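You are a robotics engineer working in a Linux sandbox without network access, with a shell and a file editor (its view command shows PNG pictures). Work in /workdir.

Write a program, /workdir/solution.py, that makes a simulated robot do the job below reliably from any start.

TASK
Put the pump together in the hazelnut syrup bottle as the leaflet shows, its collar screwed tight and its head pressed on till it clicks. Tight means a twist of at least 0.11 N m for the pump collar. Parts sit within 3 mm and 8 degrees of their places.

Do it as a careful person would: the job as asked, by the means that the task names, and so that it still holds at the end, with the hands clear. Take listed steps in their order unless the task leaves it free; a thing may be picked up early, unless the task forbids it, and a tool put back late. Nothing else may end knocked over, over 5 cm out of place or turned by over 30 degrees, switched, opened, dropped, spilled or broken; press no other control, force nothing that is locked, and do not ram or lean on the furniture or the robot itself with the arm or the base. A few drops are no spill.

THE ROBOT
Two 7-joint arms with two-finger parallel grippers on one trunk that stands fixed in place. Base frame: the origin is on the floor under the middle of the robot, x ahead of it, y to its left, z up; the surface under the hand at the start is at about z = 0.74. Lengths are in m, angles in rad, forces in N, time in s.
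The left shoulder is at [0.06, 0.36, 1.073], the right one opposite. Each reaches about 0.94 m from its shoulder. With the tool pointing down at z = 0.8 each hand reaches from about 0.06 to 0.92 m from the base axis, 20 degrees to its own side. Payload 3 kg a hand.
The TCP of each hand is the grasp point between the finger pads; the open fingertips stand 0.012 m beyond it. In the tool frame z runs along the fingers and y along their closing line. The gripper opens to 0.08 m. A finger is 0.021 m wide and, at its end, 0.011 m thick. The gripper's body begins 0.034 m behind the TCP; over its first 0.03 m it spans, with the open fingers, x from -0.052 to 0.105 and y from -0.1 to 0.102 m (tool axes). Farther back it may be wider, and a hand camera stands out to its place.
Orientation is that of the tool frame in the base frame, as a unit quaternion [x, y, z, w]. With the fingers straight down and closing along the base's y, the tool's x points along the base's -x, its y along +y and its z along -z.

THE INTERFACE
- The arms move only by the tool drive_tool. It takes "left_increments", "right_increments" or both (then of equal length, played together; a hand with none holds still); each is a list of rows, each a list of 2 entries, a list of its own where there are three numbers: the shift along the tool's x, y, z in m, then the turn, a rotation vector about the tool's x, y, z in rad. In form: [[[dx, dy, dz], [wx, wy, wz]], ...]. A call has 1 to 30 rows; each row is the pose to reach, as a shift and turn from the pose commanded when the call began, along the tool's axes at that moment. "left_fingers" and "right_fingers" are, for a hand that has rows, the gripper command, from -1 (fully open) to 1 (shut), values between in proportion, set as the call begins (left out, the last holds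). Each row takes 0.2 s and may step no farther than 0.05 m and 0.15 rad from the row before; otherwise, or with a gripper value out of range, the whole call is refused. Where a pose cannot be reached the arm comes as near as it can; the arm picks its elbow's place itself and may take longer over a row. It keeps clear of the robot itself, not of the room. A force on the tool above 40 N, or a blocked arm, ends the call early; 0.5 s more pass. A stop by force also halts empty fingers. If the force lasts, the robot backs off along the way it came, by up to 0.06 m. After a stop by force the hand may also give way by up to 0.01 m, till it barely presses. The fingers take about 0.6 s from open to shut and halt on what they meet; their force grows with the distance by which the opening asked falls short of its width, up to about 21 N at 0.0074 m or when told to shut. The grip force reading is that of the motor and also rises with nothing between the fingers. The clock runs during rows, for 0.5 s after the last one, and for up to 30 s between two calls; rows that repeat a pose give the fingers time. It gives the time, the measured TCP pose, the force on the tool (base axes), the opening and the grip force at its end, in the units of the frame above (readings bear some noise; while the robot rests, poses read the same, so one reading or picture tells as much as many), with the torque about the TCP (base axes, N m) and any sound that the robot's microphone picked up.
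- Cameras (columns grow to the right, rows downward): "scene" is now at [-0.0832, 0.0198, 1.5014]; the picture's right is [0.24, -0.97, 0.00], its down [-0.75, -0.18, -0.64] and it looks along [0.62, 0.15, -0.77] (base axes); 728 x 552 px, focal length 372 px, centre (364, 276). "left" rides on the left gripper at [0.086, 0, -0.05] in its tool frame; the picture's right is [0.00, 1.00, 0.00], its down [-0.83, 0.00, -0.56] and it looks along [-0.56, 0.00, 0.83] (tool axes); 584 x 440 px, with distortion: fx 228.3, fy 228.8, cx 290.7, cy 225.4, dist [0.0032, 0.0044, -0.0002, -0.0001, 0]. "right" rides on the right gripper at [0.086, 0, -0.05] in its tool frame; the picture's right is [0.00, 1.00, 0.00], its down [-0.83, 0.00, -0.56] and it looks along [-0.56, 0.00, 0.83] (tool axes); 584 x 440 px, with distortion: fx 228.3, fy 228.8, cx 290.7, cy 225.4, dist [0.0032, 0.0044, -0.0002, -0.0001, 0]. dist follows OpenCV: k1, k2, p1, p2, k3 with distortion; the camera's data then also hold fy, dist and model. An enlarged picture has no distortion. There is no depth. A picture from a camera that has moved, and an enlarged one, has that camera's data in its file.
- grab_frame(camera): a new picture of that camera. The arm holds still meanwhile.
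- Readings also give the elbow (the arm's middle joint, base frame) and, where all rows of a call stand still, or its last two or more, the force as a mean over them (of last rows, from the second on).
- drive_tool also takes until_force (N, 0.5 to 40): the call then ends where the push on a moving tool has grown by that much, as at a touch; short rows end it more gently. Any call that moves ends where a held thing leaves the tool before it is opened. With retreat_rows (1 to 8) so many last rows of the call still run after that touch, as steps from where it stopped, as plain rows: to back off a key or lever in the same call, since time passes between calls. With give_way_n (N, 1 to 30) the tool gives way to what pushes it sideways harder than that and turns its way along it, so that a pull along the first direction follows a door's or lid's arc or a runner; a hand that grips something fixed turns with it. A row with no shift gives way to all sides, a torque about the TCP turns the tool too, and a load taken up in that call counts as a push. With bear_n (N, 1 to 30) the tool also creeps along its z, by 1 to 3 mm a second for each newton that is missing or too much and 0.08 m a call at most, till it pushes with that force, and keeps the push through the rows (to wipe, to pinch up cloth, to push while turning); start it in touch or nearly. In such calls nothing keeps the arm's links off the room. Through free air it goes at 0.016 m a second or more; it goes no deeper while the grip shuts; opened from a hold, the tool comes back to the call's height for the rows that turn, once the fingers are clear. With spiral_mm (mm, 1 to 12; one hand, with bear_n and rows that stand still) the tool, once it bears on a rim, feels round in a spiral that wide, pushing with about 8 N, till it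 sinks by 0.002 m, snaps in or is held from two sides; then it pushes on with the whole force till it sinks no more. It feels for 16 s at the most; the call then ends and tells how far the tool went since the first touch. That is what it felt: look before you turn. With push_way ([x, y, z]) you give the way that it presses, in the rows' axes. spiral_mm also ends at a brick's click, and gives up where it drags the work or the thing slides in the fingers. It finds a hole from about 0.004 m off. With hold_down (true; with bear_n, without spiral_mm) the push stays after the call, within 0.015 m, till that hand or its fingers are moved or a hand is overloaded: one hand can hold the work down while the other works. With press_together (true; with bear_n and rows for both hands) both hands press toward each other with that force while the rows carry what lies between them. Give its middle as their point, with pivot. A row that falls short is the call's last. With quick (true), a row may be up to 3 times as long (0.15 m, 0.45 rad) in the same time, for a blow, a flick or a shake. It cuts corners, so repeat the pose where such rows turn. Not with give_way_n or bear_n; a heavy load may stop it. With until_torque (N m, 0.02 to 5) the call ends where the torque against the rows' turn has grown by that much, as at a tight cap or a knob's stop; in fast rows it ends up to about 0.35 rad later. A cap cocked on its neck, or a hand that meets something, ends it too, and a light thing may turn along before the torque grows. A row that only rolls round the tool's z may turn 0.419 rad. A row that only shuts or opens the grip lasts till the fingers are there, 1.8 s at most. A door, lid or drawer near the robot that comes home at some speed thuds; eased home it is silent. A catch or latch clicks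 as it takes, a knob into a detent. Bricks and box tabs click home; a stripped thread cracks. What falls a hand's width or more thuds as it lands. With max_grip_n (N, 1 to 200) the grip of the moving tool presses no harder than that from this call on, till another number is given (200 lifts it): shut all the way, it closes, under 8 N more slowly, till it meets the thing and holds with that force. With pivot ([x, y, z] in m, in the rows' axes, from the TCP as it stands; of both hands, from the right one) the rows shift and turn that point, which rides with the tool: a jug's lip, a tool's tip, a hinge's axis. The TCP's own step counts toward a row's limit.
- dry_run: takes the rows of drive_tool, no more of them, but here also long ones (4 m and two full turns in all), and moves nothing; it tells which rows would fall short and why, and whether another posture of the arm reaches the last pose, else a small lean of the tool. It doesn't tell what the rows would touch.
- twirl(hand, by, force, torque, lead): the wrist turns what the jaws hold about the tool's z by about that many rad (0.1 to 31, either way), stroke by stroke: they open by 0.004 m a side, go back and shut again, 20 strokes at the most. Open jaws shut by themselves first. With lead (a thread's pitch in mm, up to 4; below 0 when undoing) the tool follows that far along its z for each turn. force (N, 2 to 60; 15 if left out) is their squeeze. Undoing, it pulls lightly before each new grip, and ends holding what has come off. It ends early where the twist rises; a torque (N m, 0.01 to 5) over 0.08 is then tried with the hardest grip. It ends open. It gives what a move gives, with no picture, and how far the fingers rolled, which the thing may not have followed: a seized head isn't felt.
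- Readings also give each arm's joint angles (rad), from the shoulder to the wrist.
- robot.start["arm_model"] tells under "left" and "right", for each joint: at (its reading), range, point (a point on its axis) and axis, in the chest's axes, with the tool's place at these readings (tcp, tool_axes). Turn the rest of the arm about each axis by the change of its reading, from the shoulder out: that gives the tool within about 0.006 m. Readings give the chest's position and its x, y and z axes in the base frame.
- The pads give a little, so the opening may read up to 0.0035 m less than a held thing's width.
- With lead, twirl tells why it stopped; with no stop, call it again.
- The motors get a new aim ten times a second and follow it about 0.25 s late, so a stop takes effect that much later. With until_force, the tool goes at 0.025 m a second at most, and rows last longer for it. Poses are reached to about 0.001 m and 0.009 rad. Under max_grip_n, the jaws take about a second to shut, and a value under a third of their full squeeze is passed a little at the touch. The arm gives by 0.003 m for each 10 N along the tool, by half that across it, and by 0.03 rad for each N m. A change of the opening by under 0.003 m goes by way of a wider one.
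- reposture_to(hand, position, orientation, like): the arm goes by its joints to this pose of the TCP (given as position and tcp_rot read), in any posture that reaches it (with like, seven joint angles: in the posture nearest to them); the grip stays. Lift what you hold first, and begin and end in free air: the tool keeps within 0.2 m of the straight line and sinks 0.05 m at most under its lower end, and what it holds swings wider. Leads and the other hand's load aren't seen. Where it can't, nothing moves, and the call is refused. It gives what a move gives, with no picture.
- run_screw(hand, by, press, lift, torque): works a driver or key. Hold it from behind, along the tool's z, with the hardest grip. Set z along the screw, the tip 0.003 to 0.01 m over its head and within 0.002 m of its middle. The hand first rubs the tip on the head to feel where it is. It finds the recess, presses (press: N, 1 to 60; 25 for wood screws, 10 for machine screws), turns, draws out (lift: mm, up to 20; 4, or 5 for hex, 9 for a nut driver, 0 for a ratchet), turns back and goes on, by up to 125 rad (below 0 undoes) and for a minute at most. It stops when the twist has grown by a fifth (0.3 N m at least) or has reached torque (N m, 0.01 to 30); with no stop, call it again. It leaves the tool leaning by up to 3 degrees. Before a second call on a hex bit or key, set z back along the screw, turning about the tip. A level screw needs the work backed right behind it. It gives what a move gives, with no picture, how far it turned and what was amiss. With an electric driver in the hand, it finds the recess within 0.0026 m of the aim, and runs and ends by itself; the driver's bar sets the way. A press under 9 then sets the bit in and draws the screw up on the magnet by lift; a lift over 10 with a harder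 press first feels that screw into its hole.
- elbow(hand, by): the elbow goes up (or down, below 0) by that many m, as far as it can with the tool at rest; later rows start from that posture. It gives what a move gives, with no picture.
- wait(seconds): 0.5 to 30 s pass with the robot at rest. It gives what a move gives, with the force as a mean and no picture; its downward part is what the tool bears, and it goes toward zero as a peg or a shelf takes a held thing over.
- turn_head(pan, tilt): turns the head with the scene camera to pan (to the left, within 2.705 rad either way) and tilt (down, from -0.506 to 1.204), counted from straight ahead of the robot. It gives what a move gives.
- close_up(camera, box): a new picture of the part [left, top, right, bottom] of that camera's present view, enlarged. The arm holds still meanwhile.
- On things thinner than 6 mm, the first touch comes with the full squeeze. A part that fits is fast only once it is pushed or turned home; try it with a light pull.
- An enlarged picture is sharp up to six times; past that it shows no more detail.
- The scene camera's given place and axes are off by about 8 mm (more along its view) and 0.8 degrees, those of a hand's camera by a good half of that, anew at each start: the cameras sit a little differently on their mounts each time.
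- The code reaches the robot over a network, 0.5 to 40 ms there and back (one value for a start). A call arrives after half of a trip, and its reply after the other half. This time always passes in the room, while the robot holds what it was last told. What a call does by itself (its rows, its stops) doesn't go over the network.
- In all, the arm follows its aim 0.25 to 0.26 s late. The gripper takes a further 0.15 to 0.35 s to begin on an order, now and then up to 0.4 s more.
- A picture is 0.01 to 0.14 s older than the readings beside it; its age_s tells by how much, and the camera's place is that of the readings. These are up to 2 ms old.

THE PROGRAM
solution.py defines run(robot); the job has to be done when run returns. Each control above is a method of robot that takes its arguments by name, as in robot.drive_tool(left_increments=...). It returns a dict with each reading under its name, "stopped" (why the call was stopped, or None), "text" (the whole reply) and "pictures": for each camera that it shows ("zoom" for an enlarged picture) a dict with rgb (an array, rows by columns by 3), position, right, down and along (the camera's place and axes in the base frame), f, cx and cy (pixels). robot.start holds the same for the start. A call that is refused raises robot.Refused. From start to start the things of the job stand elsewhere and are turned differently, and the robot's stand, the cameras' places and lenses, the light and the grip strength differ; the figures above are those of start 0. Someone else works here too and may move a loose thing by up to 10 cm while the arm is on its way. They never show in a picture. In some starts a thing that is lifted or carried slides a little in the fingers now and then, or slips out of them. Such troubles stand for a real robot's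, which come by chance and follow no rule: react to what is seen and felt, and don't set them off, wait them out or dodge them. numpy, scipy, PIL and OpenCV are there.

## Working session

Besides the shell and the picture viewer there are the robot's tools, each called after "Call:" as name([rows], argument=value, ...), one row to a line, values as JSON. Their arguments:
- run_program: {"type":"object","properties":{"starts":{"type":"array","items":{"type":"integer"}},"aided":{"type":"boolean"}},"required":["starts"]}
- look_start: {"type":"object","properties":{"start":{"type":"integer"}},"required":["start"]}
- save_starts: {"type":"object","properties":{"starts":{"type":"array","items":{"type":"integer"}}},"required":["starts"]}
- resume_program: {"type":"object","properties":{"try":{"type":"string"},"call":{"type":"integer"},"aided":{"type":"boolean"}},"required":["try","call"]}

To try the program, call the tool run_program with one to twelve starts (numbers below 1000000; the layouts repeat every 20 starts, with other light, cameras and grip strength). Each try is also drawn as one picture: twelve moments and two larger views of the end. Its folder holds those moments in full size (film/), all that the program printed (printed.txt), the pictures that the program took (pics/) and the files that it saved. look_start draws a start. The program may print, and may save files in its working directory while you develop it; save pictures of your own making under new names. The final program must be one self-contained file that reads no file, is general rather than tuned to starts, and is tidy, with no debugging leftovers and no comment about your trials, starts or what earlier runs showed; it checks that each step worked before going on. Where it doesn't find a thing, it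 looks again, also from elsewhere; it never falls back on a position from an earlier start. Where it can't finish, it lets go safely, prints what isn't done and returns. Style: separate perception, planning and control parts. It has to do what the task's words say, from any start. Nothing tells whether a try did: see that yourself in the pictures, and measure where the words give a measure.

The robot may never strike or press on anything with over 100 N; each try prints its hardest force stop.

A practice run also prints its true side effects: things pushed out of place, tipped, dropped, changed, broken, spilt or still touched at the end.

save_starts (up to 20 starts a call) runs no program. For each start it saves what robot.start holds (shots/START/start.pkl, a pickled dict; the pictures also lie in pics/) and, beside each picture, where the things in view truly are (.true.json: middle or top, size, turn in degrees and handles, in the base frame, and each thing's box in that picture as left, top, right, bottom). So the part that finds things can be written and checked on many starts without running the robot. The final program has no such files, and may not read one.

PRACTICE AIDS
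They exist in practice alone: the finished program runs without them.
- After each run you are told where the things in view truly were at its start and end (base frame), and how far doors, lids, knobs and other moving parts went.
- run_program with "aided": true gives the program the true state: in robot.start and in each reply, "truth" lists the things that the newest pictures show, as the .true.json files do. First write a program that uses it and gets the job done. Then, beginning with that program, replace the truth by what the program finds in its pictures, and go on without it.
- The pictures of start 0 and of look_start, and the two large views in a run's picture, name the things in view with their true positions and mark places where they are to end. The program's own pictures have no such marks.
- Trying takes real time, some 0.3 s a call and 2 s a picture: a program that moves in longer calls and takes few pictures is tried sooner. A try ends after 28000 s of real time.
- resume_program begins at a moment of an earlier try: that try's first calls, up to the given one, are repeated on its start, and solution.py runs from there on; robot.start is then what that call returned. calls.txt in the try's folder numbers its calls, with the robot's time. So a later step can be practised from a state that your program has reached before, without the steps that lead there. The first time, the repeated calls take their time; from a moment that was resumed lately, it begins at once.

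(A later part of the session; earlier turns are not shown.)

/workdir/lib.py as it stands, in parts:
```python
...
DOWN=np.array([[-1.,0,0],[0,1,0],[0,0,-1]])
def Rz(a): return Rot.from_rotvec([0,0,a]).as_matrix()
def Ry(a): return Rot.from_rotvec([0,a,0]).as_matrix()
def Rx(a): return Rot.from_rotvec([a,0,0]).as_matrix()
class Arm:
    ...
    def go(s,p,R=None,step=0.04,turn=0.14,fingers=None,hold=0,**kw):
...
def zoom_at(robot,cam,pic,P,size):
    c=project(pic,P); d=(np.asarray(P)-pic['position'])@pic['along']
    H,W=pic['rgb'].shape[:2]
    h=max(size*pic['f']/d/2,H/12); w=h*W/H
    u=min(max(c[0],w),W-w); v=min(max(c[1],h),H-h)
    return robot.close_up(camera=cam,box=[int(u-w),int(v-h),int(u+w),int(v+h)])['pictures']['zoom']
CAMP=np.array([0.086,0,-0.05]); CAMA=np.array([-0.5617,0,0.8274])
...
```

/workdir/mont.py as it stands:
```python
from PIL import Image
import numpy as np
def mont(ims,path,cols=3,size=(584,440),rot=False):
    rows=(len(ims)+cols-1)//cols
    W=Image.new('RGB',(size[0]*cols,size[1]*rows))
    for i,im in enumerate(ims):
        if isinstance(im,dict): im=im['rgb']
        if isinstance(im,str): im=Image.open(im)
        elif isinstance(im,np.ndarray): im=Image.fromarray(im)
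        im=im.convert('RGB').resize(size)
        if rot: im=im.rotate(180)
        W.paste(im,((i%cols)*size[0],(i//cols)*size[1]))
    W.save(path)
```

View /workdir/pics/a.png

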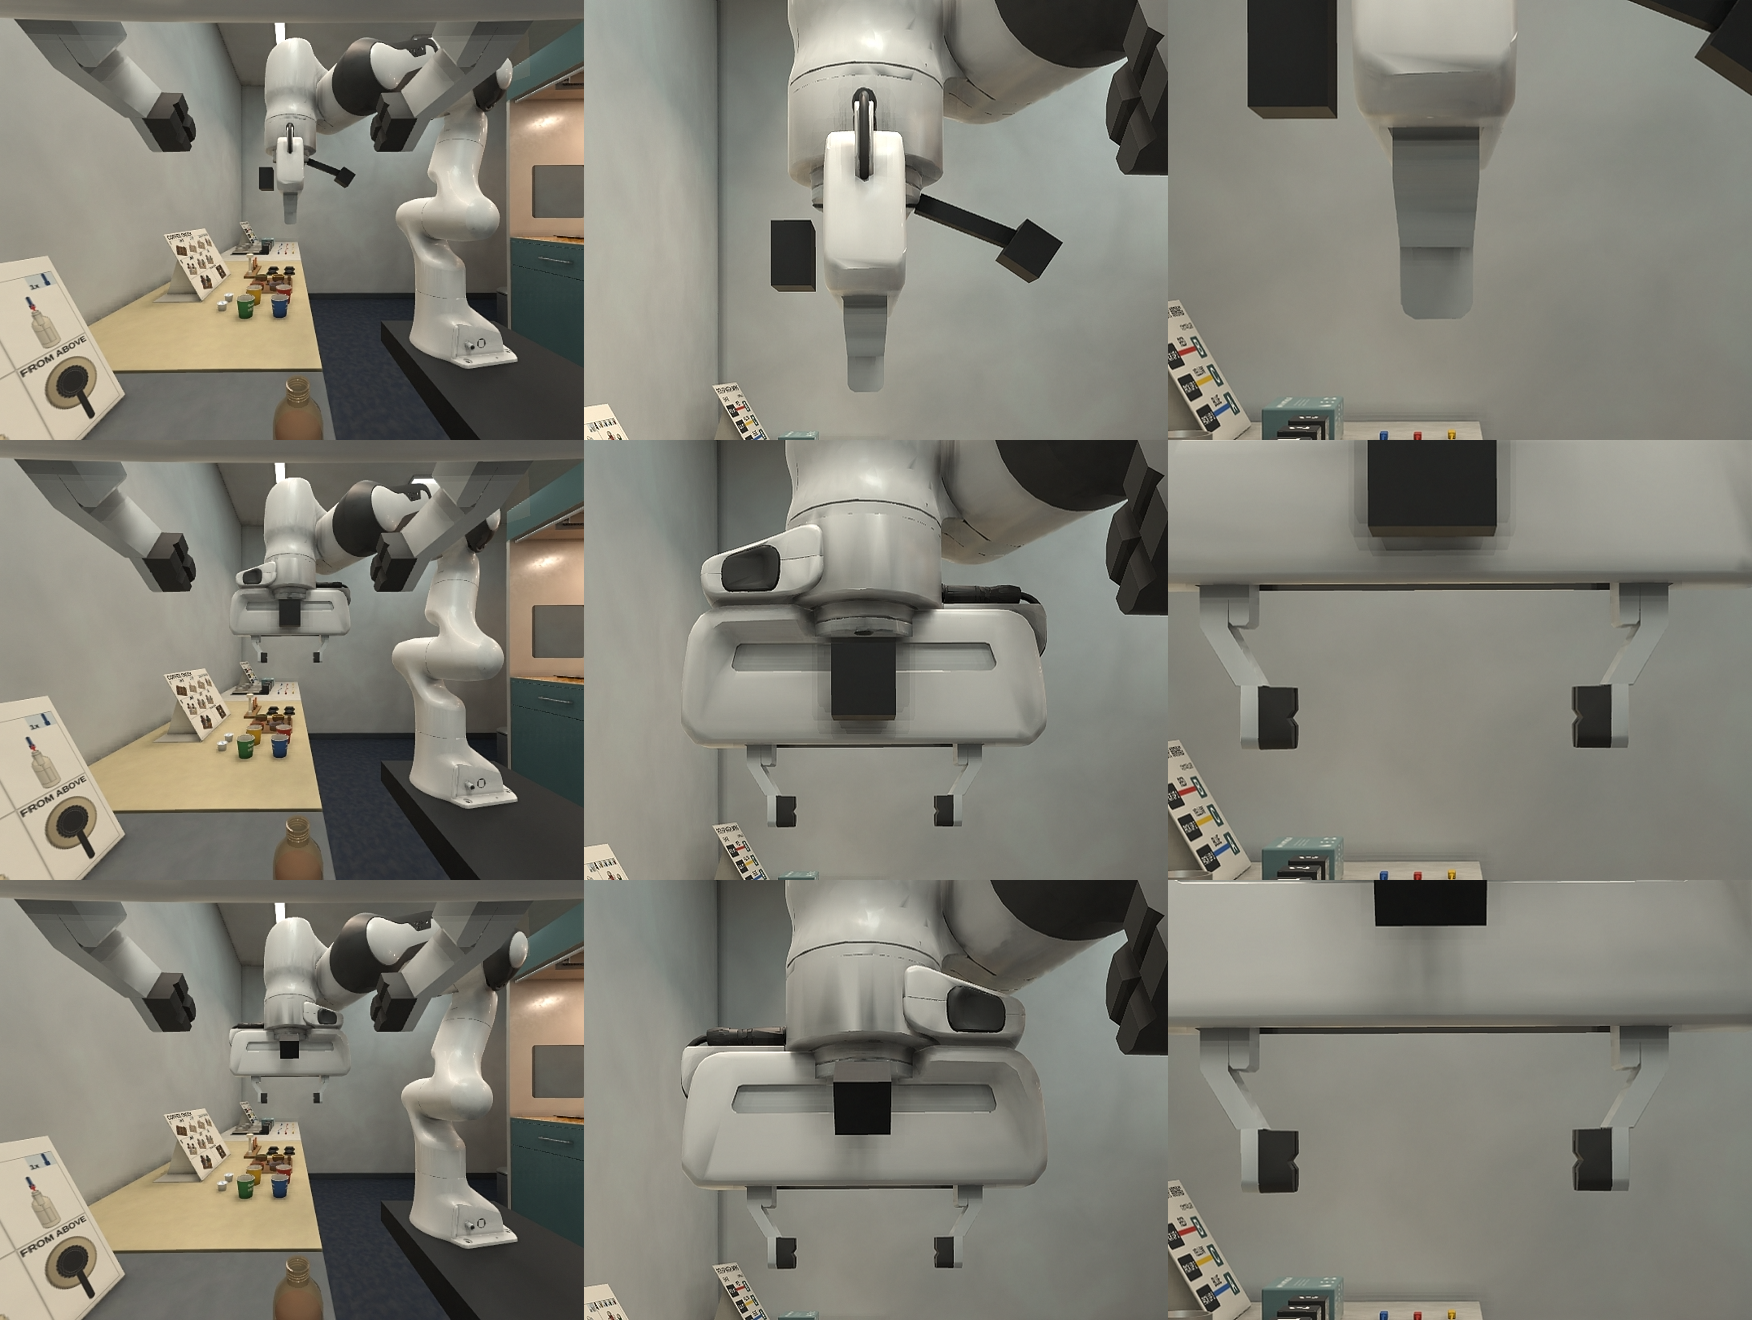

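View /workdir/pics/b.png

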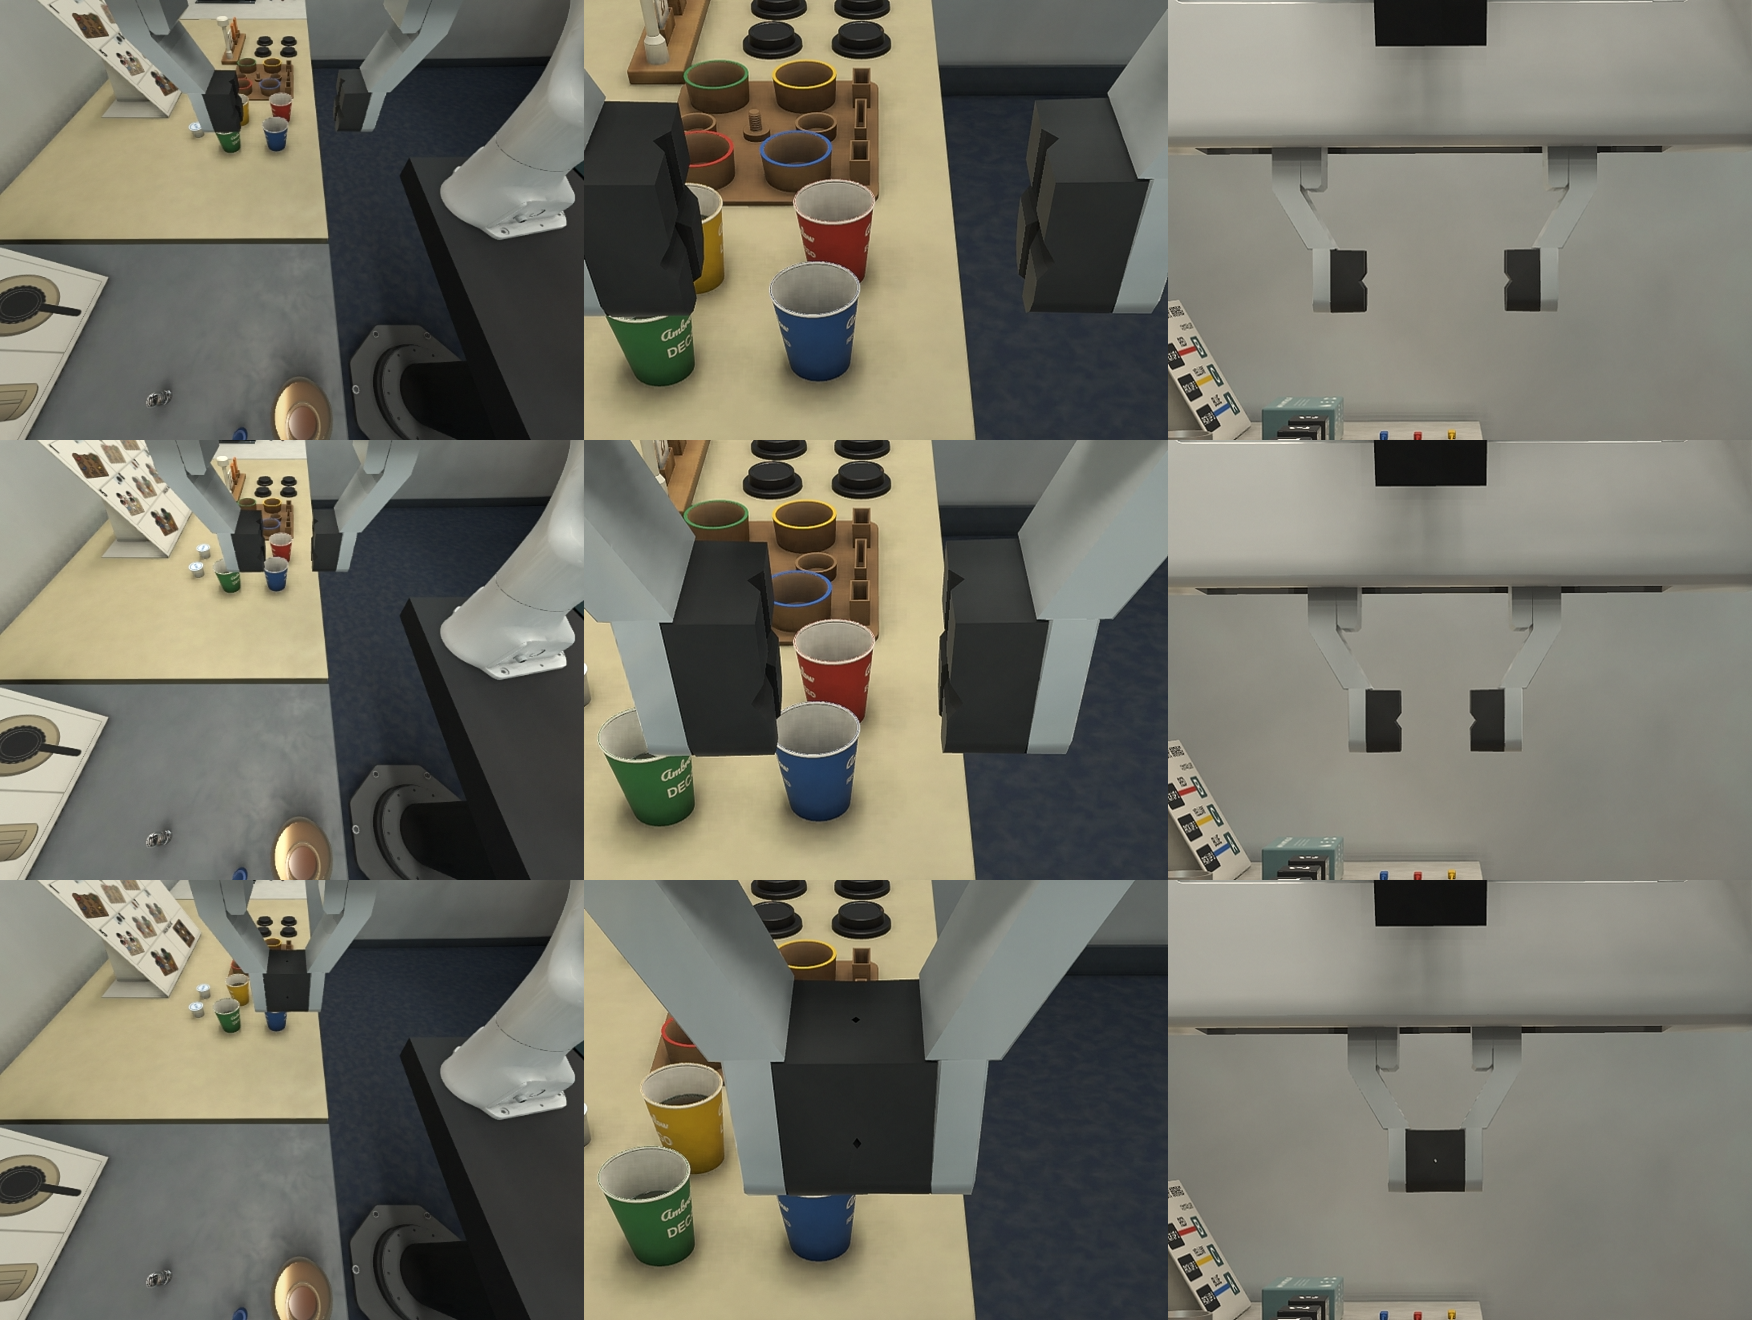

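```bash
cd /workdir; cat > solution.py <<'E'
import sys,os
sys.path.insert(0,'/workdir')
from lib import *
import pickle
def run(robot):
    st={'r':robot.start}
    T={t['name']:t for t in robot.start['truth']}
    L=Arm(robot,'left',st); R=Arm(robot,'right',st)
    L.go([0.45,0.45,1.1]); R.go([0.45,-0.45,1.1])
    out=[]
    C=np.array([0.52,0.03,0.76])
    for A in (L,R):
        sg=1 if A is L else -1
        def rec(kind,pic,r,**k): out.append(dict(side=A.side,kind=kind,pic=pic,r={a:b for a,b in r.items() if a not in('pictures','text')},**k))
        for f in (-1,0,1):
            r=A.go(A.p,fingers=f,hold=7)
            pic=robot.grab_frame(camera=A.side)['pictures'][A.side]; rec('fwide',pic,r)
            for box in ([100,265,332,440],[252,265,484,440]):
                rec('fzoom',robot.close_up(camera=A.side,box=box)['pictures']['zoom'],r)
        A.go(A.p,fingers=-1)
        for yaw,lean,roll,d in [(0,0,0,.36),(0.7,0,0,.36),(1.4,0,0,.36),(0.7,0.4,0,.36),(0,0.45,0,.36),(0,-0.3,0,.40),(0,0.1,0.4,.36),(0,0.1,-0.4,.36),(-0.7,0.3,0,.36),(-0.7,0,0,.36),(-1.4,0,0,.36)]:
            Rt=Rz(yaw)@Ry(lean)@Rx(roll)@DOWN
            p=C-Rt@CAMA*d-Rt@CAMP
            p[2]=max(p[2],1.03)
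            r=A.go(p,Rt,hold=3)
            print(A.side,yaw,lean,np.round(p,4),r[A.side+'_position'],r[A.side+'_joint angles'])
            pic=robot.grab_frame(camera=A.side)['pictures'][A.side]; rec('wide',pic,r)
            rec('zoom',zoom_at(robot,A.side,pic,T['hazelnut syrup bottle']['centre'],0.2),r)
            rec('zoom',zoom_at(robot,A.side,pic,T['drying stand']['centre'],0.2),r)
        A.go([0.45,0.45*sg,1.1],DOWN)
    pickle.dump(out,open('out.pkl','wb'))
E
```

```text
(no output)
```

Call:
run_program(starts=[16], aided=true)

```text
start 16: the program ran to its end; ended at 87 s after 118 calls; force stops 0; side effects: none; picture: runs/006_start16/film.png
truly, at the start (base frame, m): hazelnut syrup bottle middle [0.446, -0.13, 0.812], turned 107.0 degrees; pump barrel middle [0.574, 0.067, 0.825], turned -82.0 degrees; pump spring middle [0.523, 0.167, 0.758], turned 176.0 degrees; pump plunger middle [0.508, -0.044, 0.767], turned -127.0 degrees; pump collar middle [0.415, 0.007, 0.756], turned 35.0 degrees; pump head middle [0.658, -0.003, 0.753], turned 102.0 degrees; drying stand middle [0.585, -0.01, 0.773], turned -82.0 degrees; pump leaflet middle [0.876, -0.081, 0.873], turned -98.0 degrees
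truly, at the end (base frame, m): hazelnut syrup bottle middle [0.446, -0.13, 0.812], turned 107.0 degrees; pump barrel middle [0.574, 0.067, 0.825], turned -82.0 degrees; pump spring middle [0.523, 0.167, 0.758], turned 176.0 degrees; pump plunger middle [0.508, -0.044, 0.767], turned -127.0 degrees; pump collar middle [0.415, 0.007, 0.756], turned 35.0 degrees; pump head middle [0.658, -0.003, 0.753], turned 102.0 degrees; bean funnel middle [0.53, 0.63, 0.873], turned -90.0 degrees; worn burr middle [0.46, 0.46, 0.752], turned -70.0 degrees; scrap tray middle [0.61, 0.46, 0.754], turned -90.0 degrees; blue espresso cup middle [0.44, -0.69, 0.771], turned -85.0 degrees; green espresso cup middle [0.555, -0.685, 0.771], turned -110.0 degrees
left 0 0 [0.4038 0.03   1.03  ] [0.403, 0.0293, 1.0298] [0.347, -0.176, 0.41, 2.367, 0.087, 0.939, 0.702]
left 0.7 0 [ 0.4311 -0.0449  1.03  ] [0.4315, -0.0456, 1.03] [0.347, 0.059, 0.487, 2.114, -0.035, 0.979, 1.555]
left 1.4 0 [ 0.5002 -0.0845  1.03  ] [0.501, -0.0854, 1.0299] [1.297, 0.318, -0.56, 1.812, 0.19, 1.068, 2.066]
left 0.7 0.4 [0.512  0.0232 1.0336] [0.5115, 0.0227, 1.0339] [1.009, 0.18, -0.508, 1.957, 0.492, 1.223, 0.988]
left 0 0.45 [0.5232 0.03   1.0337] [0.5232, 0.0293, 1.0336] [0.949, 0.367, -0.475, 1.679, 0.361, 1.553, 0.387]
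left 0 -0.3 [0.3045 0.03   1.03  ] [0.3037, 0.0296, 1.03] [1.124, -0.442, -0.119, 2.677, -0.435, 0.787, 1.304]
left 0 0.1 [ 0.4272 -0.0665  1.03  ] [0.427, -0.0674, 1.0304] [1.091, 0.319, -0.194, 1.716, -0.115, 1.491, 0.909]
left 0 0.1 [0.4272 0.1265 1.03  ] [0.4266, 0.126, 1.0289] [0.942, -0.363, -0.485, 2.581, 0.321, 0.808, 0.281]
left -0.7 0.3 [0.4911 0.0543 1.0311] [0.4922, 0.0535, 1.0318] [1.023, 0.175, -0.419, 1.925, 0.042, 1.358, -0.113]
left -0.7 0 [0.4311 0.1049 1.03  ] [0.4313, 0.1032, 1.0298] [1.012, -0.257, -0.398, 2.445, -0.12, 0.937, -0.002]
left -1.4 0 [0.5002 0.1445 1.03  ] [0.5003, 0.1436, 1.0299] [1.079, -0.148, -0.611, 2.321, -0.101, 0.944, -0.869]
right 0 0 [0.4038 0.03   1.03  ] [0.403, 0.0304, 1.0314] [0.288, -0.047, 0.557, 2.224, 0.03, 0.958, 0.827]
right 0.7 0 [ 0.4311 -0.0449  1.03  ] [0.4308, -0.0456, 1.0303] [0.265, -0.147, 0.429, 2.334, 0.075, 0.944, -0.056]
right 1.4 0 [ 0.5002 -0.0845  1.03  ] [0.5006, -0.0849, 1.0297] [0.234, -0.038, 0.323, 2.224, 0.014, 0.958, -0.852]
right 0.7 0.4 [0.512  0.0232 1.0336] [0.5109, 0.023, 1.0328] [0.424, 0.443, 0.346, 1.536, -0.124, 1.588, 0.089]
right 0 0.45 [0.5232 0.03   1.0337] [0.5233, 0.0302, 1.0339] [0.391, 0.452, 0.276, 1.529, 0.15, 1.536, 0.63]
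right 0 -0.3 [0.3045 0.03   1.03  ] [0.3052, 0.0286, 1.0297] [0.557, -0.316, 0.513, 2.538, -0.161, 0.737, 1.171]
right 0 0.1 [ 0.4272 -0.0665  1.03  ] [0.4263, -0.0672, 1.0298] [0.646, -0.236, -0.072, 2.492, 0.529, 0.81, 0.241]
right 0 0.1 [0.4272 0.1265 1.03  ] [0.4268, 0.1252, 1.0309] [0.845, 0.468, 0.162, 1.484, -0.208, 1.585, 1.021]
right -0.7 0.3 [0.4911 0.0543 1.0311] [0.4904, 0.053, 1.0313] [0.606, 0.213, 0.086, 1.899, 0.309, 1.103, 1.243]
right -0.7 0 [0.4311 0.1049 1.03  ] [0.431, 0.104, 1.0295] [0.777, 0.178, 0.126, 1.951, -0.024, 1.014, 1.611]
right -1.4 0 [0.5002 0.1445 1.03  ] [0.4992, 0.1438, 1.0301] [1.384, 0.478, -0.639, 1.618, 0.305, 1.147, 2.07]
```

```bash
cd /workdir; cat > ba.py <<'E'
import pickle,sys,cv2,numpy as np
from scipy.spatial.transform import Rotation as Rot
from scipy.optimize import least_squares
def norm_pts(pic,uv):
    K=np.array([[pic['f'],0,pic['cx']],[0,pic.get('fy',pic['f']),pic['cy']],[0,0,1]])
    return cv2.undistortPoints(uv.reshape(-1,1,2).astype(float),K,np.array(pic.get('dist',np.zeros(5)),float)).reshape(-1,2)
def axes(pic):
    M=np.stack([pic['right'],pic['down'],pic['along']],1); U,_,V=np.linalg.svd(M); return U@V
def run(path,side):
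    o=[e for e in pickle.load(open(path,'rb')) if e['side']==side and e['kind'] in('wide','zoom')]
    sift=cv2.SIFT_create(contrastThreshold=0.01,enable_precise_upscale=True)
    F=[]
    for e in o:
        k,d=sift.detectAndCompute(cv2.cvtColor(e['pic']['rgb'],cv2.COLOR_RGB2GRAY),None)
        uv=np.array([p.pt for p in k]); F.append((norm_pts(e['pic'],uv),d,axes(e['pic']),e['pic']['position'],e['pic']['f']))
    M=[]
    bf=cv2.BFMatcher()
    for i in range(len(F)):
        for j in range(i+1,len(F)):
            if np.linalg.norm(F[i][3]-F[j][3])<0.03: continue
            for a,b in bf.knnMatch(F[i][1],F[j][1],k=2):
                if a.distance<0.6*b.distance: M.append((i,j,*F[i][0][a.queryIdx],*F[j][0][a.trainIdx]))
    M=np.array(M); I=M[:,0].astype(int); J=M[:,1].astype(int)
    Rs=np.array([f[2] for f in F]); Ps=np.array([f[3] for f in F]); fs=np.array([f[4] for f in F])
    def tri(x):
        dR=Rot.from_rotvec(x[3:6]).as_matrix(); R=Rs@dR; P=Ps+Rs@x[:3]
        s=1+(x[6] if len(x)>6 else 0)
        a=np.einsum('nij,nj->ni',R[I],np.c_[M[:,2:4]*s,np.ones(len(M))]); b=np.einsum('nij,nj->ni',R[J],np.c_[M[:,4:6]*s,np.ones(len(M))])
        a/=np.linalg.norm(a,axis=1)[:,None]; b/=np.linalg.norm(b,axis=1)[:,None]
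        n=np.cross(a,b); nn=np.linalg.norm(n,axis=1); d=P[J]-P[I]
        gap=np.sum(d*n,1)/nn
        ta=np.sum(np.cross(d,b)*n,1)/nn**2; tb=np.sum(np.cross(d,a)*n,1)/nn**2
        X=(P[I]+a*ta[:,None]+P[J]+b*tb[:,None])/2
        return gap/np.hypot(ta/fs[I],tb/fs[J]),X,ta,tb
    e,X,ta,tb=tri(np.zeros(6)); ok=(abs(e)<15)&(ta>0.15)&(tb>0.15)&(X[:,2]>0.7)&(X[:,2]<1.02)&(ta<1)
    x=np.zeros(6)
    for sc in (3,1,.4,.25):
        r=least_squares(lambda x:tri(x)[0][ok],x,loss='cauchy',f_scale=sc,x_scale=1e-3); x=r.x
    e,X,_,_=tri(x); g=ok&(abs(e)<1)
    print(side,len(M),ok.sum(),g.sum(),'t mm',np.round(x[:3]*1e3,2),'rot deg',np.round(np.degrees(x[3:]),3),'med',np.median(abs(e[ok])), 'sd',np.round(np.sqrt(np.diag(np.linalg.inv(r.jac.T@r.jac)))*0.3*1e3,3))
    r=least_squares(lambda x:tri(x)[0][ok],np.r_[x,0],loss='cauchy',f_scale=.25,x_scale=1e-3); print('  with f',np.round(r.x*1e3,2))
    z=X[g,2]; h,b=np.histogram(z,np.arange(0.7295,0.76,0.001)); print(h)
    return x
if __name__=='__main__':
    res={s:run(sys.argv[1],s) for s in('left','right')}
    pickle.dump(res,open(sys.argv[1].replace('out.pkl','cal.pkl'),'wb'))
E
time python3 ba.py runs/006_start16/out.pkl
python3 -c "
import pickle
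from mont import *
o=pickle.load(open('runs/006_start16/out.pkl','rb'))
mont([e['pic'] for e in o[:9]],'pics/a.png',rot=True)
import numpy as np
from scipy.spatial.transform import Rotation as Rot
for e in o:
  if e['kind']=='wide':
    s=e['side'];R=Rot.from_quat(e['r'][s+'_tcp_rot']).as_matrix(); p=e['pic']
    print(s,np.round(R.T@(p['position']-e['r'][s+'_position']),4),np.round(R.T@p['along'],4),np.round(R.T@p['right'],4))
"
```

```text
left 4481 2476 1652 t mm [ 2.59 -2.31  9.97] rot deg [ 0.156 -0.275  0.095] med 0.4259044894749696 sd [0.178 0.178 0.972 0.411 0.432 0.545]
  with f [ 2.6  -2.58  9.97  1.92 -4.85  1.77 -4.54]
[ 3  0  1  3  3  2  6  7  9  6 11 16 12 11 10 18 10 19 22 35 36 53 49 68
 77 62 56 38 42 41]
right 3473 2187 1493 t mm [ 0.26 -1.77  8.84] rot deg [0.333 0.178 0.077] med 0.4446505513647665 sd [0.195 0.204 1.179 0.455 0.483 0.621]
  with f [ 0.26 -1.78  8.83  5.78  3.12  1.34 -0.14]
[ 2  5  5  3  6  9  7 11 19 20 16 18 20 22 23 24 20 32 24 44 39 68 65 73
 48 39 26 24 32 38]
left [ 0.0865  0.0008 -0.0512] [-5.624e-01 -7.000e-04  8.269e-01] [-1.5e-03  1.0e+00 -1.0e-04]
left [ 0.0861  0.0006 -0.0511] [-5.637e-01 -8.000e-04  8.260e-01] [-8.e-04  1.e+00  4.e-04]
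left [ 0.0856  0.0006 -0.051 ] [-5.626e-01  3.000e-04  8.268e-01] [ 3.e-04  1.e+00 -1.e-04]
left [ 0.0863  0.0011 -0.0512] [-0.5626 -0.0017  0.8267] [-0.0013  1.      0.0011]
left [ 0.0872  0.001  -0.0508] [-0.5625 -0.0014  0.8268] [-1.6e-03  1.0e+00  6.0e-04]
left [ 0.0862  0.001  -0.0515] [-0.5608 -0.001   0.8279] [-4.e-04  1.e+00  8.e-04]
left [ 0.0868  0.0011 -0.0506] [-5.628e-01 -4.000e-04  8.265e-01] [-9.e-04  1.e+00 -3.e-04]
left [ 0.0869  0.0004 -0.0515] [-0.5619 -0.0016  0.8272] [-1.7e-03  1.0e+00  7.0e-04]
left [ 0.0873  0.0002 -0.0507] [-5.619e-01 -1.000e-04  8.271e-01] [0.0015 0.9999 0.0012]
left [ 0.0869  0.0002 -0.0511] [-5.620e-01  1.000e-04  8.271e-01] [ 1.e-04  1.e+00 -2.e-04]
left [ 0.0869 -0.0004 -0.0513] [-0.5613 -0.0013  0.8277] [-1.7e-03  1.0e+00  2.0e-04]
right [ 0.0864 -0.0005 -0.0508] [-5.624e-01  1.000e-04  8.269e-01] [1.e-04 1.e+00 0.e+00]
right [ 0.0863 -0.0003 -0.0505] [-0.5626 -0.001   0.8267] [-8.e-04  1.e+00  7.e-04]
right [ 0.0866  0.0003 -0.0507] [-5.619e-01 -3.000e-04  8.273e-01] [3.e-04 1.e+00 6.e-04]
right [ 0.0863 -0.0002 -0.0509] [-5.622e-01  2.000e-04  8.270e-01] [-4.000e-04  9.999e-01 -5.000e-04]
right [ 0.0863 -0.0004 -0.0506] [-0.5623  0.0015  0.827 ] [ 5.0e-04  1.0e+00 -1.3e-03]
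right [ 0.0862 -0.0001 -0.0508] [-5.618e-01 -1.000e-04  8.273e-01] [-2.e-04  1.e+00 -1.e-04]
right [ 0.0863 -0.0001 -0.0506] [-5.627e-01  4.000e-04  8.267e-01] [ 2.000e-04  9.999e-01 -3.000e-04]
right [ 0.0863  0.     -0.0504] [-0.562   0.0012  0.8271] [-2.0e-04  1.0e+00 -1.5e-03]
right [ 0.0861 -0.0002 -0.0505] [-5.628e-01  4.000e-04  8.266e-01] [-8.000e-04  9.999e-01 -9.000e-04]
right [ 0.0864 -0.     -0.0509] [-5.616e-01  6.000e-04  8.274e-01] [ 4.e-04  1.e+00 -5.e-04]
right [ 0.086   0.0001 -0.0508] [-0.5622 -0.0015  0.8269] [-6.0e-04  1.0e+00  1.3e-03]
real	0m15.168s
user	0m18.265s
sys	0m2.071s
```

View /workdir/pics/a.png

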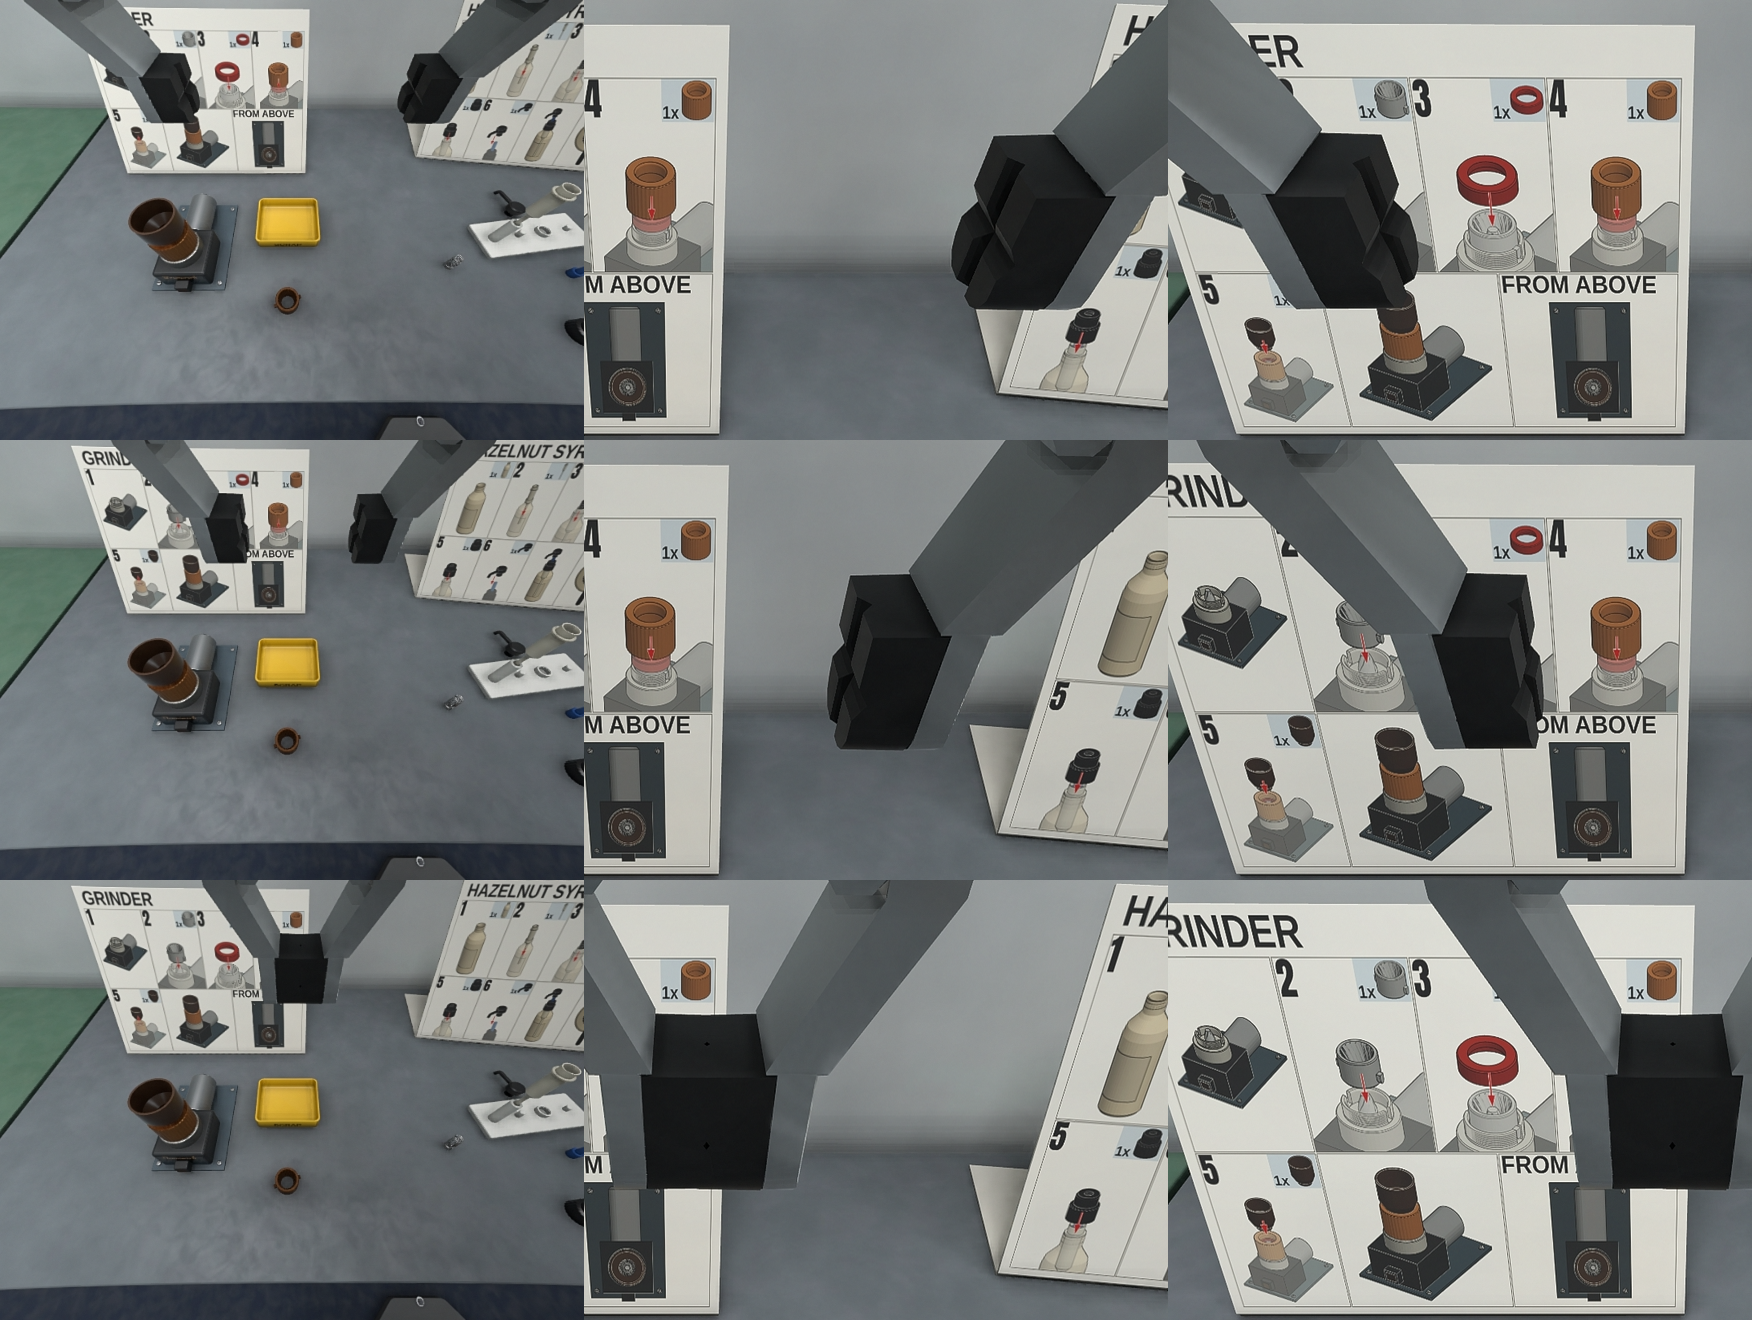

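```bash
cd /workdir; cat >> ba.py <<'E'
E
sed -i 's/^    return x$/    for i in range(len(F)):\n        row=[]\n        for j in range(i+1,len(F)):\n            m=ok\&(I==i)\&(J==j)\&(abs(e)<4)\n            if m.sum()>25: row.append("%d:%d %.2f±%.2f"%(j,m.sum(),np.median(e[m]),1.48*np.median(abs(e[m]-np.median(e[m])))))\n        if row: print(i,int(fs[i]),row)\n    return x/' ba.py; python3 ba.py runs/006_start16/out.pkl
```

```text
left 4481 2476 1652 t mm [ 2.59 -2.31  9.97] rot deg [ 0.156 -0.275  0.095] med 0.4259044894749696 sd [0.178 0.178 0.972 0.411 0.432 0.545]
  with f [ 2.6  -2.58  9.97  1.92 -4.85  1.77 -4.54]
[ 3  0  1  3  3  2  6  7  9  6 11 16 12 11 10 18 10 19 22 35 36 53 49 68
 77 62 56 38 42 41]
0 228 ['3:38 0.04±0.15', '15:39 0.03±0.18', '18:63 -0.06±0.13', '21:49 0.01±0.17', '27:56 -0.03±0.22']
3 228 ['6:40 -0.07±0.43']
6 228 ['18:42 -0.08±0.37']
9 228 ['12:31 0.15±0.22']
12 228 ['24:29 -0.11±0.21', '27:26 -0.10±0.22']
15 228 ['18:45 0.03±0.15', '21:37 -0.07±0.21', '27:29 -0.12±0.25']
18 228 ['21:32 -0.01±0.09']
21 228 ['30:26 0.13±0.26']
right 3473 2187 1493 t mm [ 0.26 -1.77  8.84] rot deg [0.333 0.178 0.077] med 0.4446505513647665 sd [0.195 0.204 1.179 0.455 0.483 0.621]
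  with f [ 0.26 -1.78  8.83  5.78  3.12  1.34 -0.14]
[ 2  5  5  3  6  9  7 11 19 20 16 18 20 22 23 24 20 32 24 44 39 68 65 73
 48 39 26 24 32 38]
0 228 ['3:34 0.03±0.11', '15:49 -0.03±0.21', '18:64 -0.15±0.18', '21:45 0.12±0.22', '27:32 0.00±0.18']
3 228 ['6:37 -0.03±0.23', '9:27 -0.03±0.39']
6 228 ['18:38 0.04±0.31']
9 228 ['12:33 0.02±0.29']
12 228 ['24:29 0.06±0.30']
15 228 ['18:30 0.02±0.13', '21:35 0.03±0.22']
27 228 ['30:28 0.01±0.22']
```

```bash
cd /workdir; python3 -c "
import pickle,numpy as np
from PIL import Image,ImageDraw
o=pickle.load(open('runs/006_start16/out.pkl','rb'))
W=Image.new('RGB',(1752,880))
for k,i in enumerate((1,4)):
    a=(255*(o[i]['pic']['rgb']/255.)**0.6).astype('uint8')
    print(o[i]['r']['left_width'],{k:v for k,v in o[i]['pic'].items() if k!='rgb'})
    im=Image.fromarray(a).resize((1168,880),Image.BICUBIC).crop((0,0,876,880))
    d=ImageDraw.Draw(im)
    for x in range(0,438,50): d.line([(2*x,0),(2*x,8)],fill='yellow'); d.text((2*x+2,10),str(x),fill='yellow')
    for y in range(0,440,50): d.line([(0,2*y),(8,2*y)],fill='yellow'); d.text((10,2*y),str(y),fill='yellow')
    W.paste(im,(876*k,0))
W.save('pics/a.png')
"
```

```text
0.08 {'position': array([0.3632, 0.4503, 1.1519]), 'right': array([-6.e-04,  1.e+00, -0.e+00]), 'down': array([8.269e-01, 5.000e-04, 5.624e-01]), 'along': array([ 5.624e-01,  3.000e-04, -8.269e-01]), 'f': 576.9, 'cx': 479.5, 'cy': -97.5, 'age_s': 0.046}
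0.0401 {'position': array([0.3634, 0.4503, 1.1519]), 'right': array([-2.e-04,  1.e+00,  2.e-04]), 'down': array([0.8268, 0.    , 0.5624]), 'along': array([ 5.624e-01,  2.000e-04, -8.268e-01]), 'f': 576.9, 'cx': 479.5, 'cy': -97.5, 'age_s': 0.039}
```

View /workdir/pics/a.png

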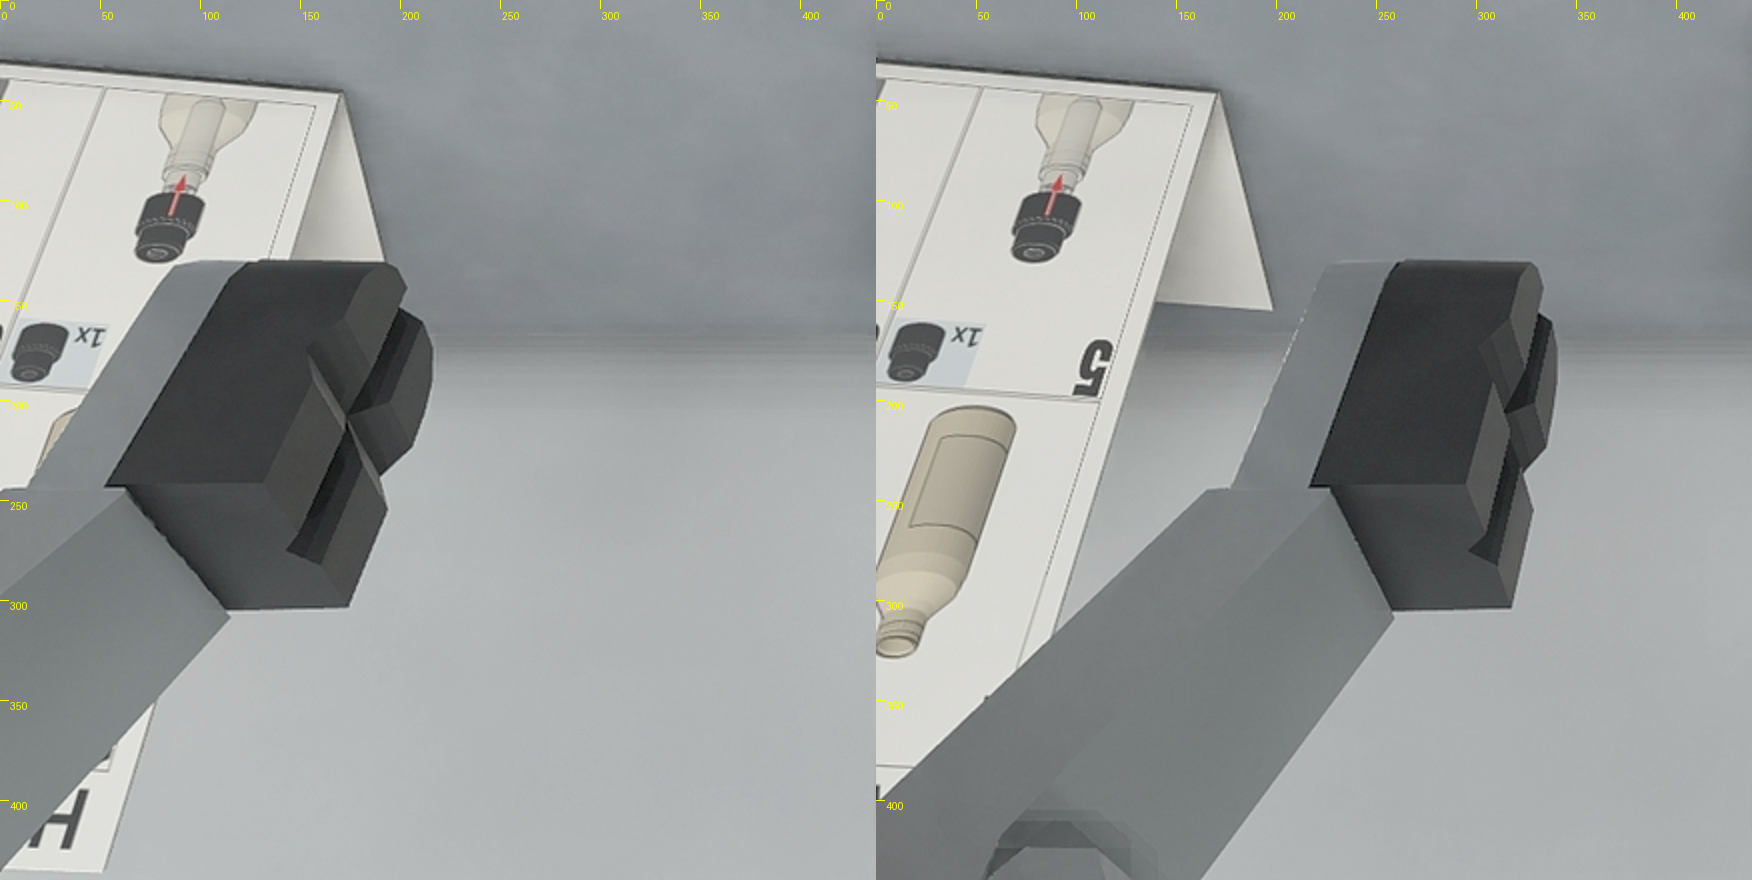

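```bash
cd /workdir; cat > vis.py <<'E'
import numpy as np, cv2, json
from scipy.spatial.transform import Rotation as Rot
from scipy.optimize import least_squares
from PIL import Image
def unit(v):
    v=np.asarray(v,float); return v/np.linalg.norm(v,axis=-1,keepdims=True)
def ortho(M):
    U,_,V=np.linalg.svd(M); return U@V
CAM_P=np.array([0.0863,0,-0.0507])
CAM_R=np.column_stack([[0,1,0],unit([-0.8269,0,-0.5623]),unit([-0.5623,0,0.8269])])
class View:
    def __init__(s,pic,mount=None,tool=False):
        s.rgb=pic['rgb']; s.h,s.w=s.rgb.shape[:2]
        s.f=np.array([pic['f'],pic.get('fy',pic['f'])]); s.c=np.array([pic['cx'],pic['cy']]); s.dist=np.array(pic.get('dist',np.zeros(5)),float)
        if tool: s.R0,s.p0=CAM_R,CAM_P
        else: s.R0=ortho(np.column_stack([pic['right'],pic['down'],pic['along']])); s.p0=np.array(pic['position'],float)
        s.set(np.zeros(6) if mount is None else mount)
        s.log=np.log(cv2.GaussianBlur(s.rgb.astype(np.float32),(0,0),0.8)+12)
    def set(s,m):
        s.p=s.p0+s.R0@m[:3]; s.R=s.R0@Rot.from_rotvec(m[3:6]).as_matrix()
    def project(s,X):
        d=(np.asarray(X)-s.p)@s.R; n=d[...,:2]/np.maximum(d[...,2:],1e-3)
        r2=np.minimum((n**2).sum(-1,keepdims=True),4)
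        return s.c+s.f*n*(1+s.dist[0]*r2+s.dist[1]*r2**2)
    def rays(s,uv):
        n=(np.asarray(uv,float)-s.c)/s.f; m=n
        for _ in range(4):
            r2=(m**2).sum(-1,keepdims=True); m=n/(1+s.dist[0]*r2+s.dist[1]*r2**2)
        return unit(np.concatenate([m,np.ones(m.shape[:-1]+(1,))],-1)@s.R.T)
    def at_height(s,uv,z):
        d=s.rays(uv); return s.p+d*((z-s.p[2])/d[...,2:])
def load(path):
    d=json.load(open(path+'.json')); d={k:(np.array(v) if isinstance(v,list) else v) for k,v in d.items()}
    d['rgb']=np.array(Image.open(path+'.png').convert('RGB')); return d
def profiles(img,uv,n,reach):
    k=np.arange(-reach-1,reach+2); t=n[:,::-1]*[1,-1]
    acc=0
    for o in (-1.5,0,1.5):
        P=(uv[:,None]+o*t[:,None]+k[None,:,None]*n[:,None]).astype(np.float32)
        acc=acc+cv2.remap(img,P[...,0],P[...,1],cv2.INTER_LINEAR,borderMode=cv2.BORDER_REPLICATE)
    return (acc[:,2:]-acc[:,:-2])/6
def find_edges(view,X,T,reach,sign=None):
    uv=view.project(X); t=unit(view.project(X+1e-4*T)-uv); n=t[:,::-1]*[1,-1]
    g=profiles(view.rgb_f,uv,n,reach); g=np.sqrt((g**2).mean(-1))
    k=np.arange(-reach,reach+1)
    peak=np.zeros_like(g,bool); peak[:,1:-1]=(g[:,1:-1]>=g[:,:-2])&(g[:,1:-1]>g[:,2:])
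    sc=np.where(peak,np.sqrt(g)*np.exp(-0.5*(k/(0.7*reach))**2),0)
    i=np.clip(sc.argmax(1),1,len(k)-2); r=np.arange(len(i))
    a,b,c=g[r,i-1],g[r,i],g[r,i+1]
    off=k[i]+np.clip(0.5*(a-c)/np.minimum(a-2*b+c,-1e-9),-1,1)
    ok=(sc.max(1)>0)&(b>1.5)&(uv>3).all(1)&(uv<[view.w-4,view.h-4]).all(1)
    return uv+off[:,None]*n,n,ok,b
def draw(view,X,col=(255,255,0),scale=2,im=None):
    if im is None: im=cv2.resize(view.rgb,None,fx=scale,fy=scale,interpolation=cv2.INTER_CUBIC)
    for u,v in (view.project(X)+0.5)*scale-0.5:
        if abs(u)<1e4 and abs(v)<1e4: cv2.circle(im,(int(round(u)),int(round(v))),1,col,-1)
    return im
E
cat > fing.py <<'E'
from vis import *
import pickle
cal=pickle.load(open('runs/006_start16/cal.pkl','rb'))
o=pickle.load(open('runs/006_start16/out.pkl','rb'))
pts={'A':[(52.5,243.5),(216.5,243.5)],'B':[(132,241.5),(295,242.5)],'C':[(174.5,303.5),(318,303.5)],'D':[(115.5,308.5),(259,309)],'E':[(64,245),(227.5,245.5)],'F':[(192.5,131.5),(327.5,131.5)],'G':[(173.5,206.5),(315.5,206)],'H':[(193.5,254.5),(328.5,254.5)],'I':[(15,244),(177.5,243.5)],'J':[(143.5,275),(296,275)],'K':[(153,173),(302,173)]}
v=[View(o[i]['pic'],cal['left'],tool=True) for i in(1,4)]
for k,(a,b) in pts.items():
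    r=least_squares(lambda X:np.r_[v[0].project(X-[0,.04,0])-a+.25,v[1].project(X-[0,.02005,0])-b+.25],np.zeros(3))
    print(k,np.round(r.x*1e3,2))
E
python3 fing.py
```

```text
A [ 9.34 -9.67 -6.46]
B [ 8.96 -0.31 -6.09]
C [-8.16 -0.27 -6.08]
D [-8.69 -8.43 -6.53]
E [ 8.93 -8.44 -6.46]
F [ 7.12 -0.27 10.35]
G [ 2.18 -0.84  1.93]
H [-7.91 -0.15  0.19]
I [  8.68 -14.73  -6.18]
J [ 0.31 -1.77 -6.08]
K [ 9.66 -1.52  2.38]
```

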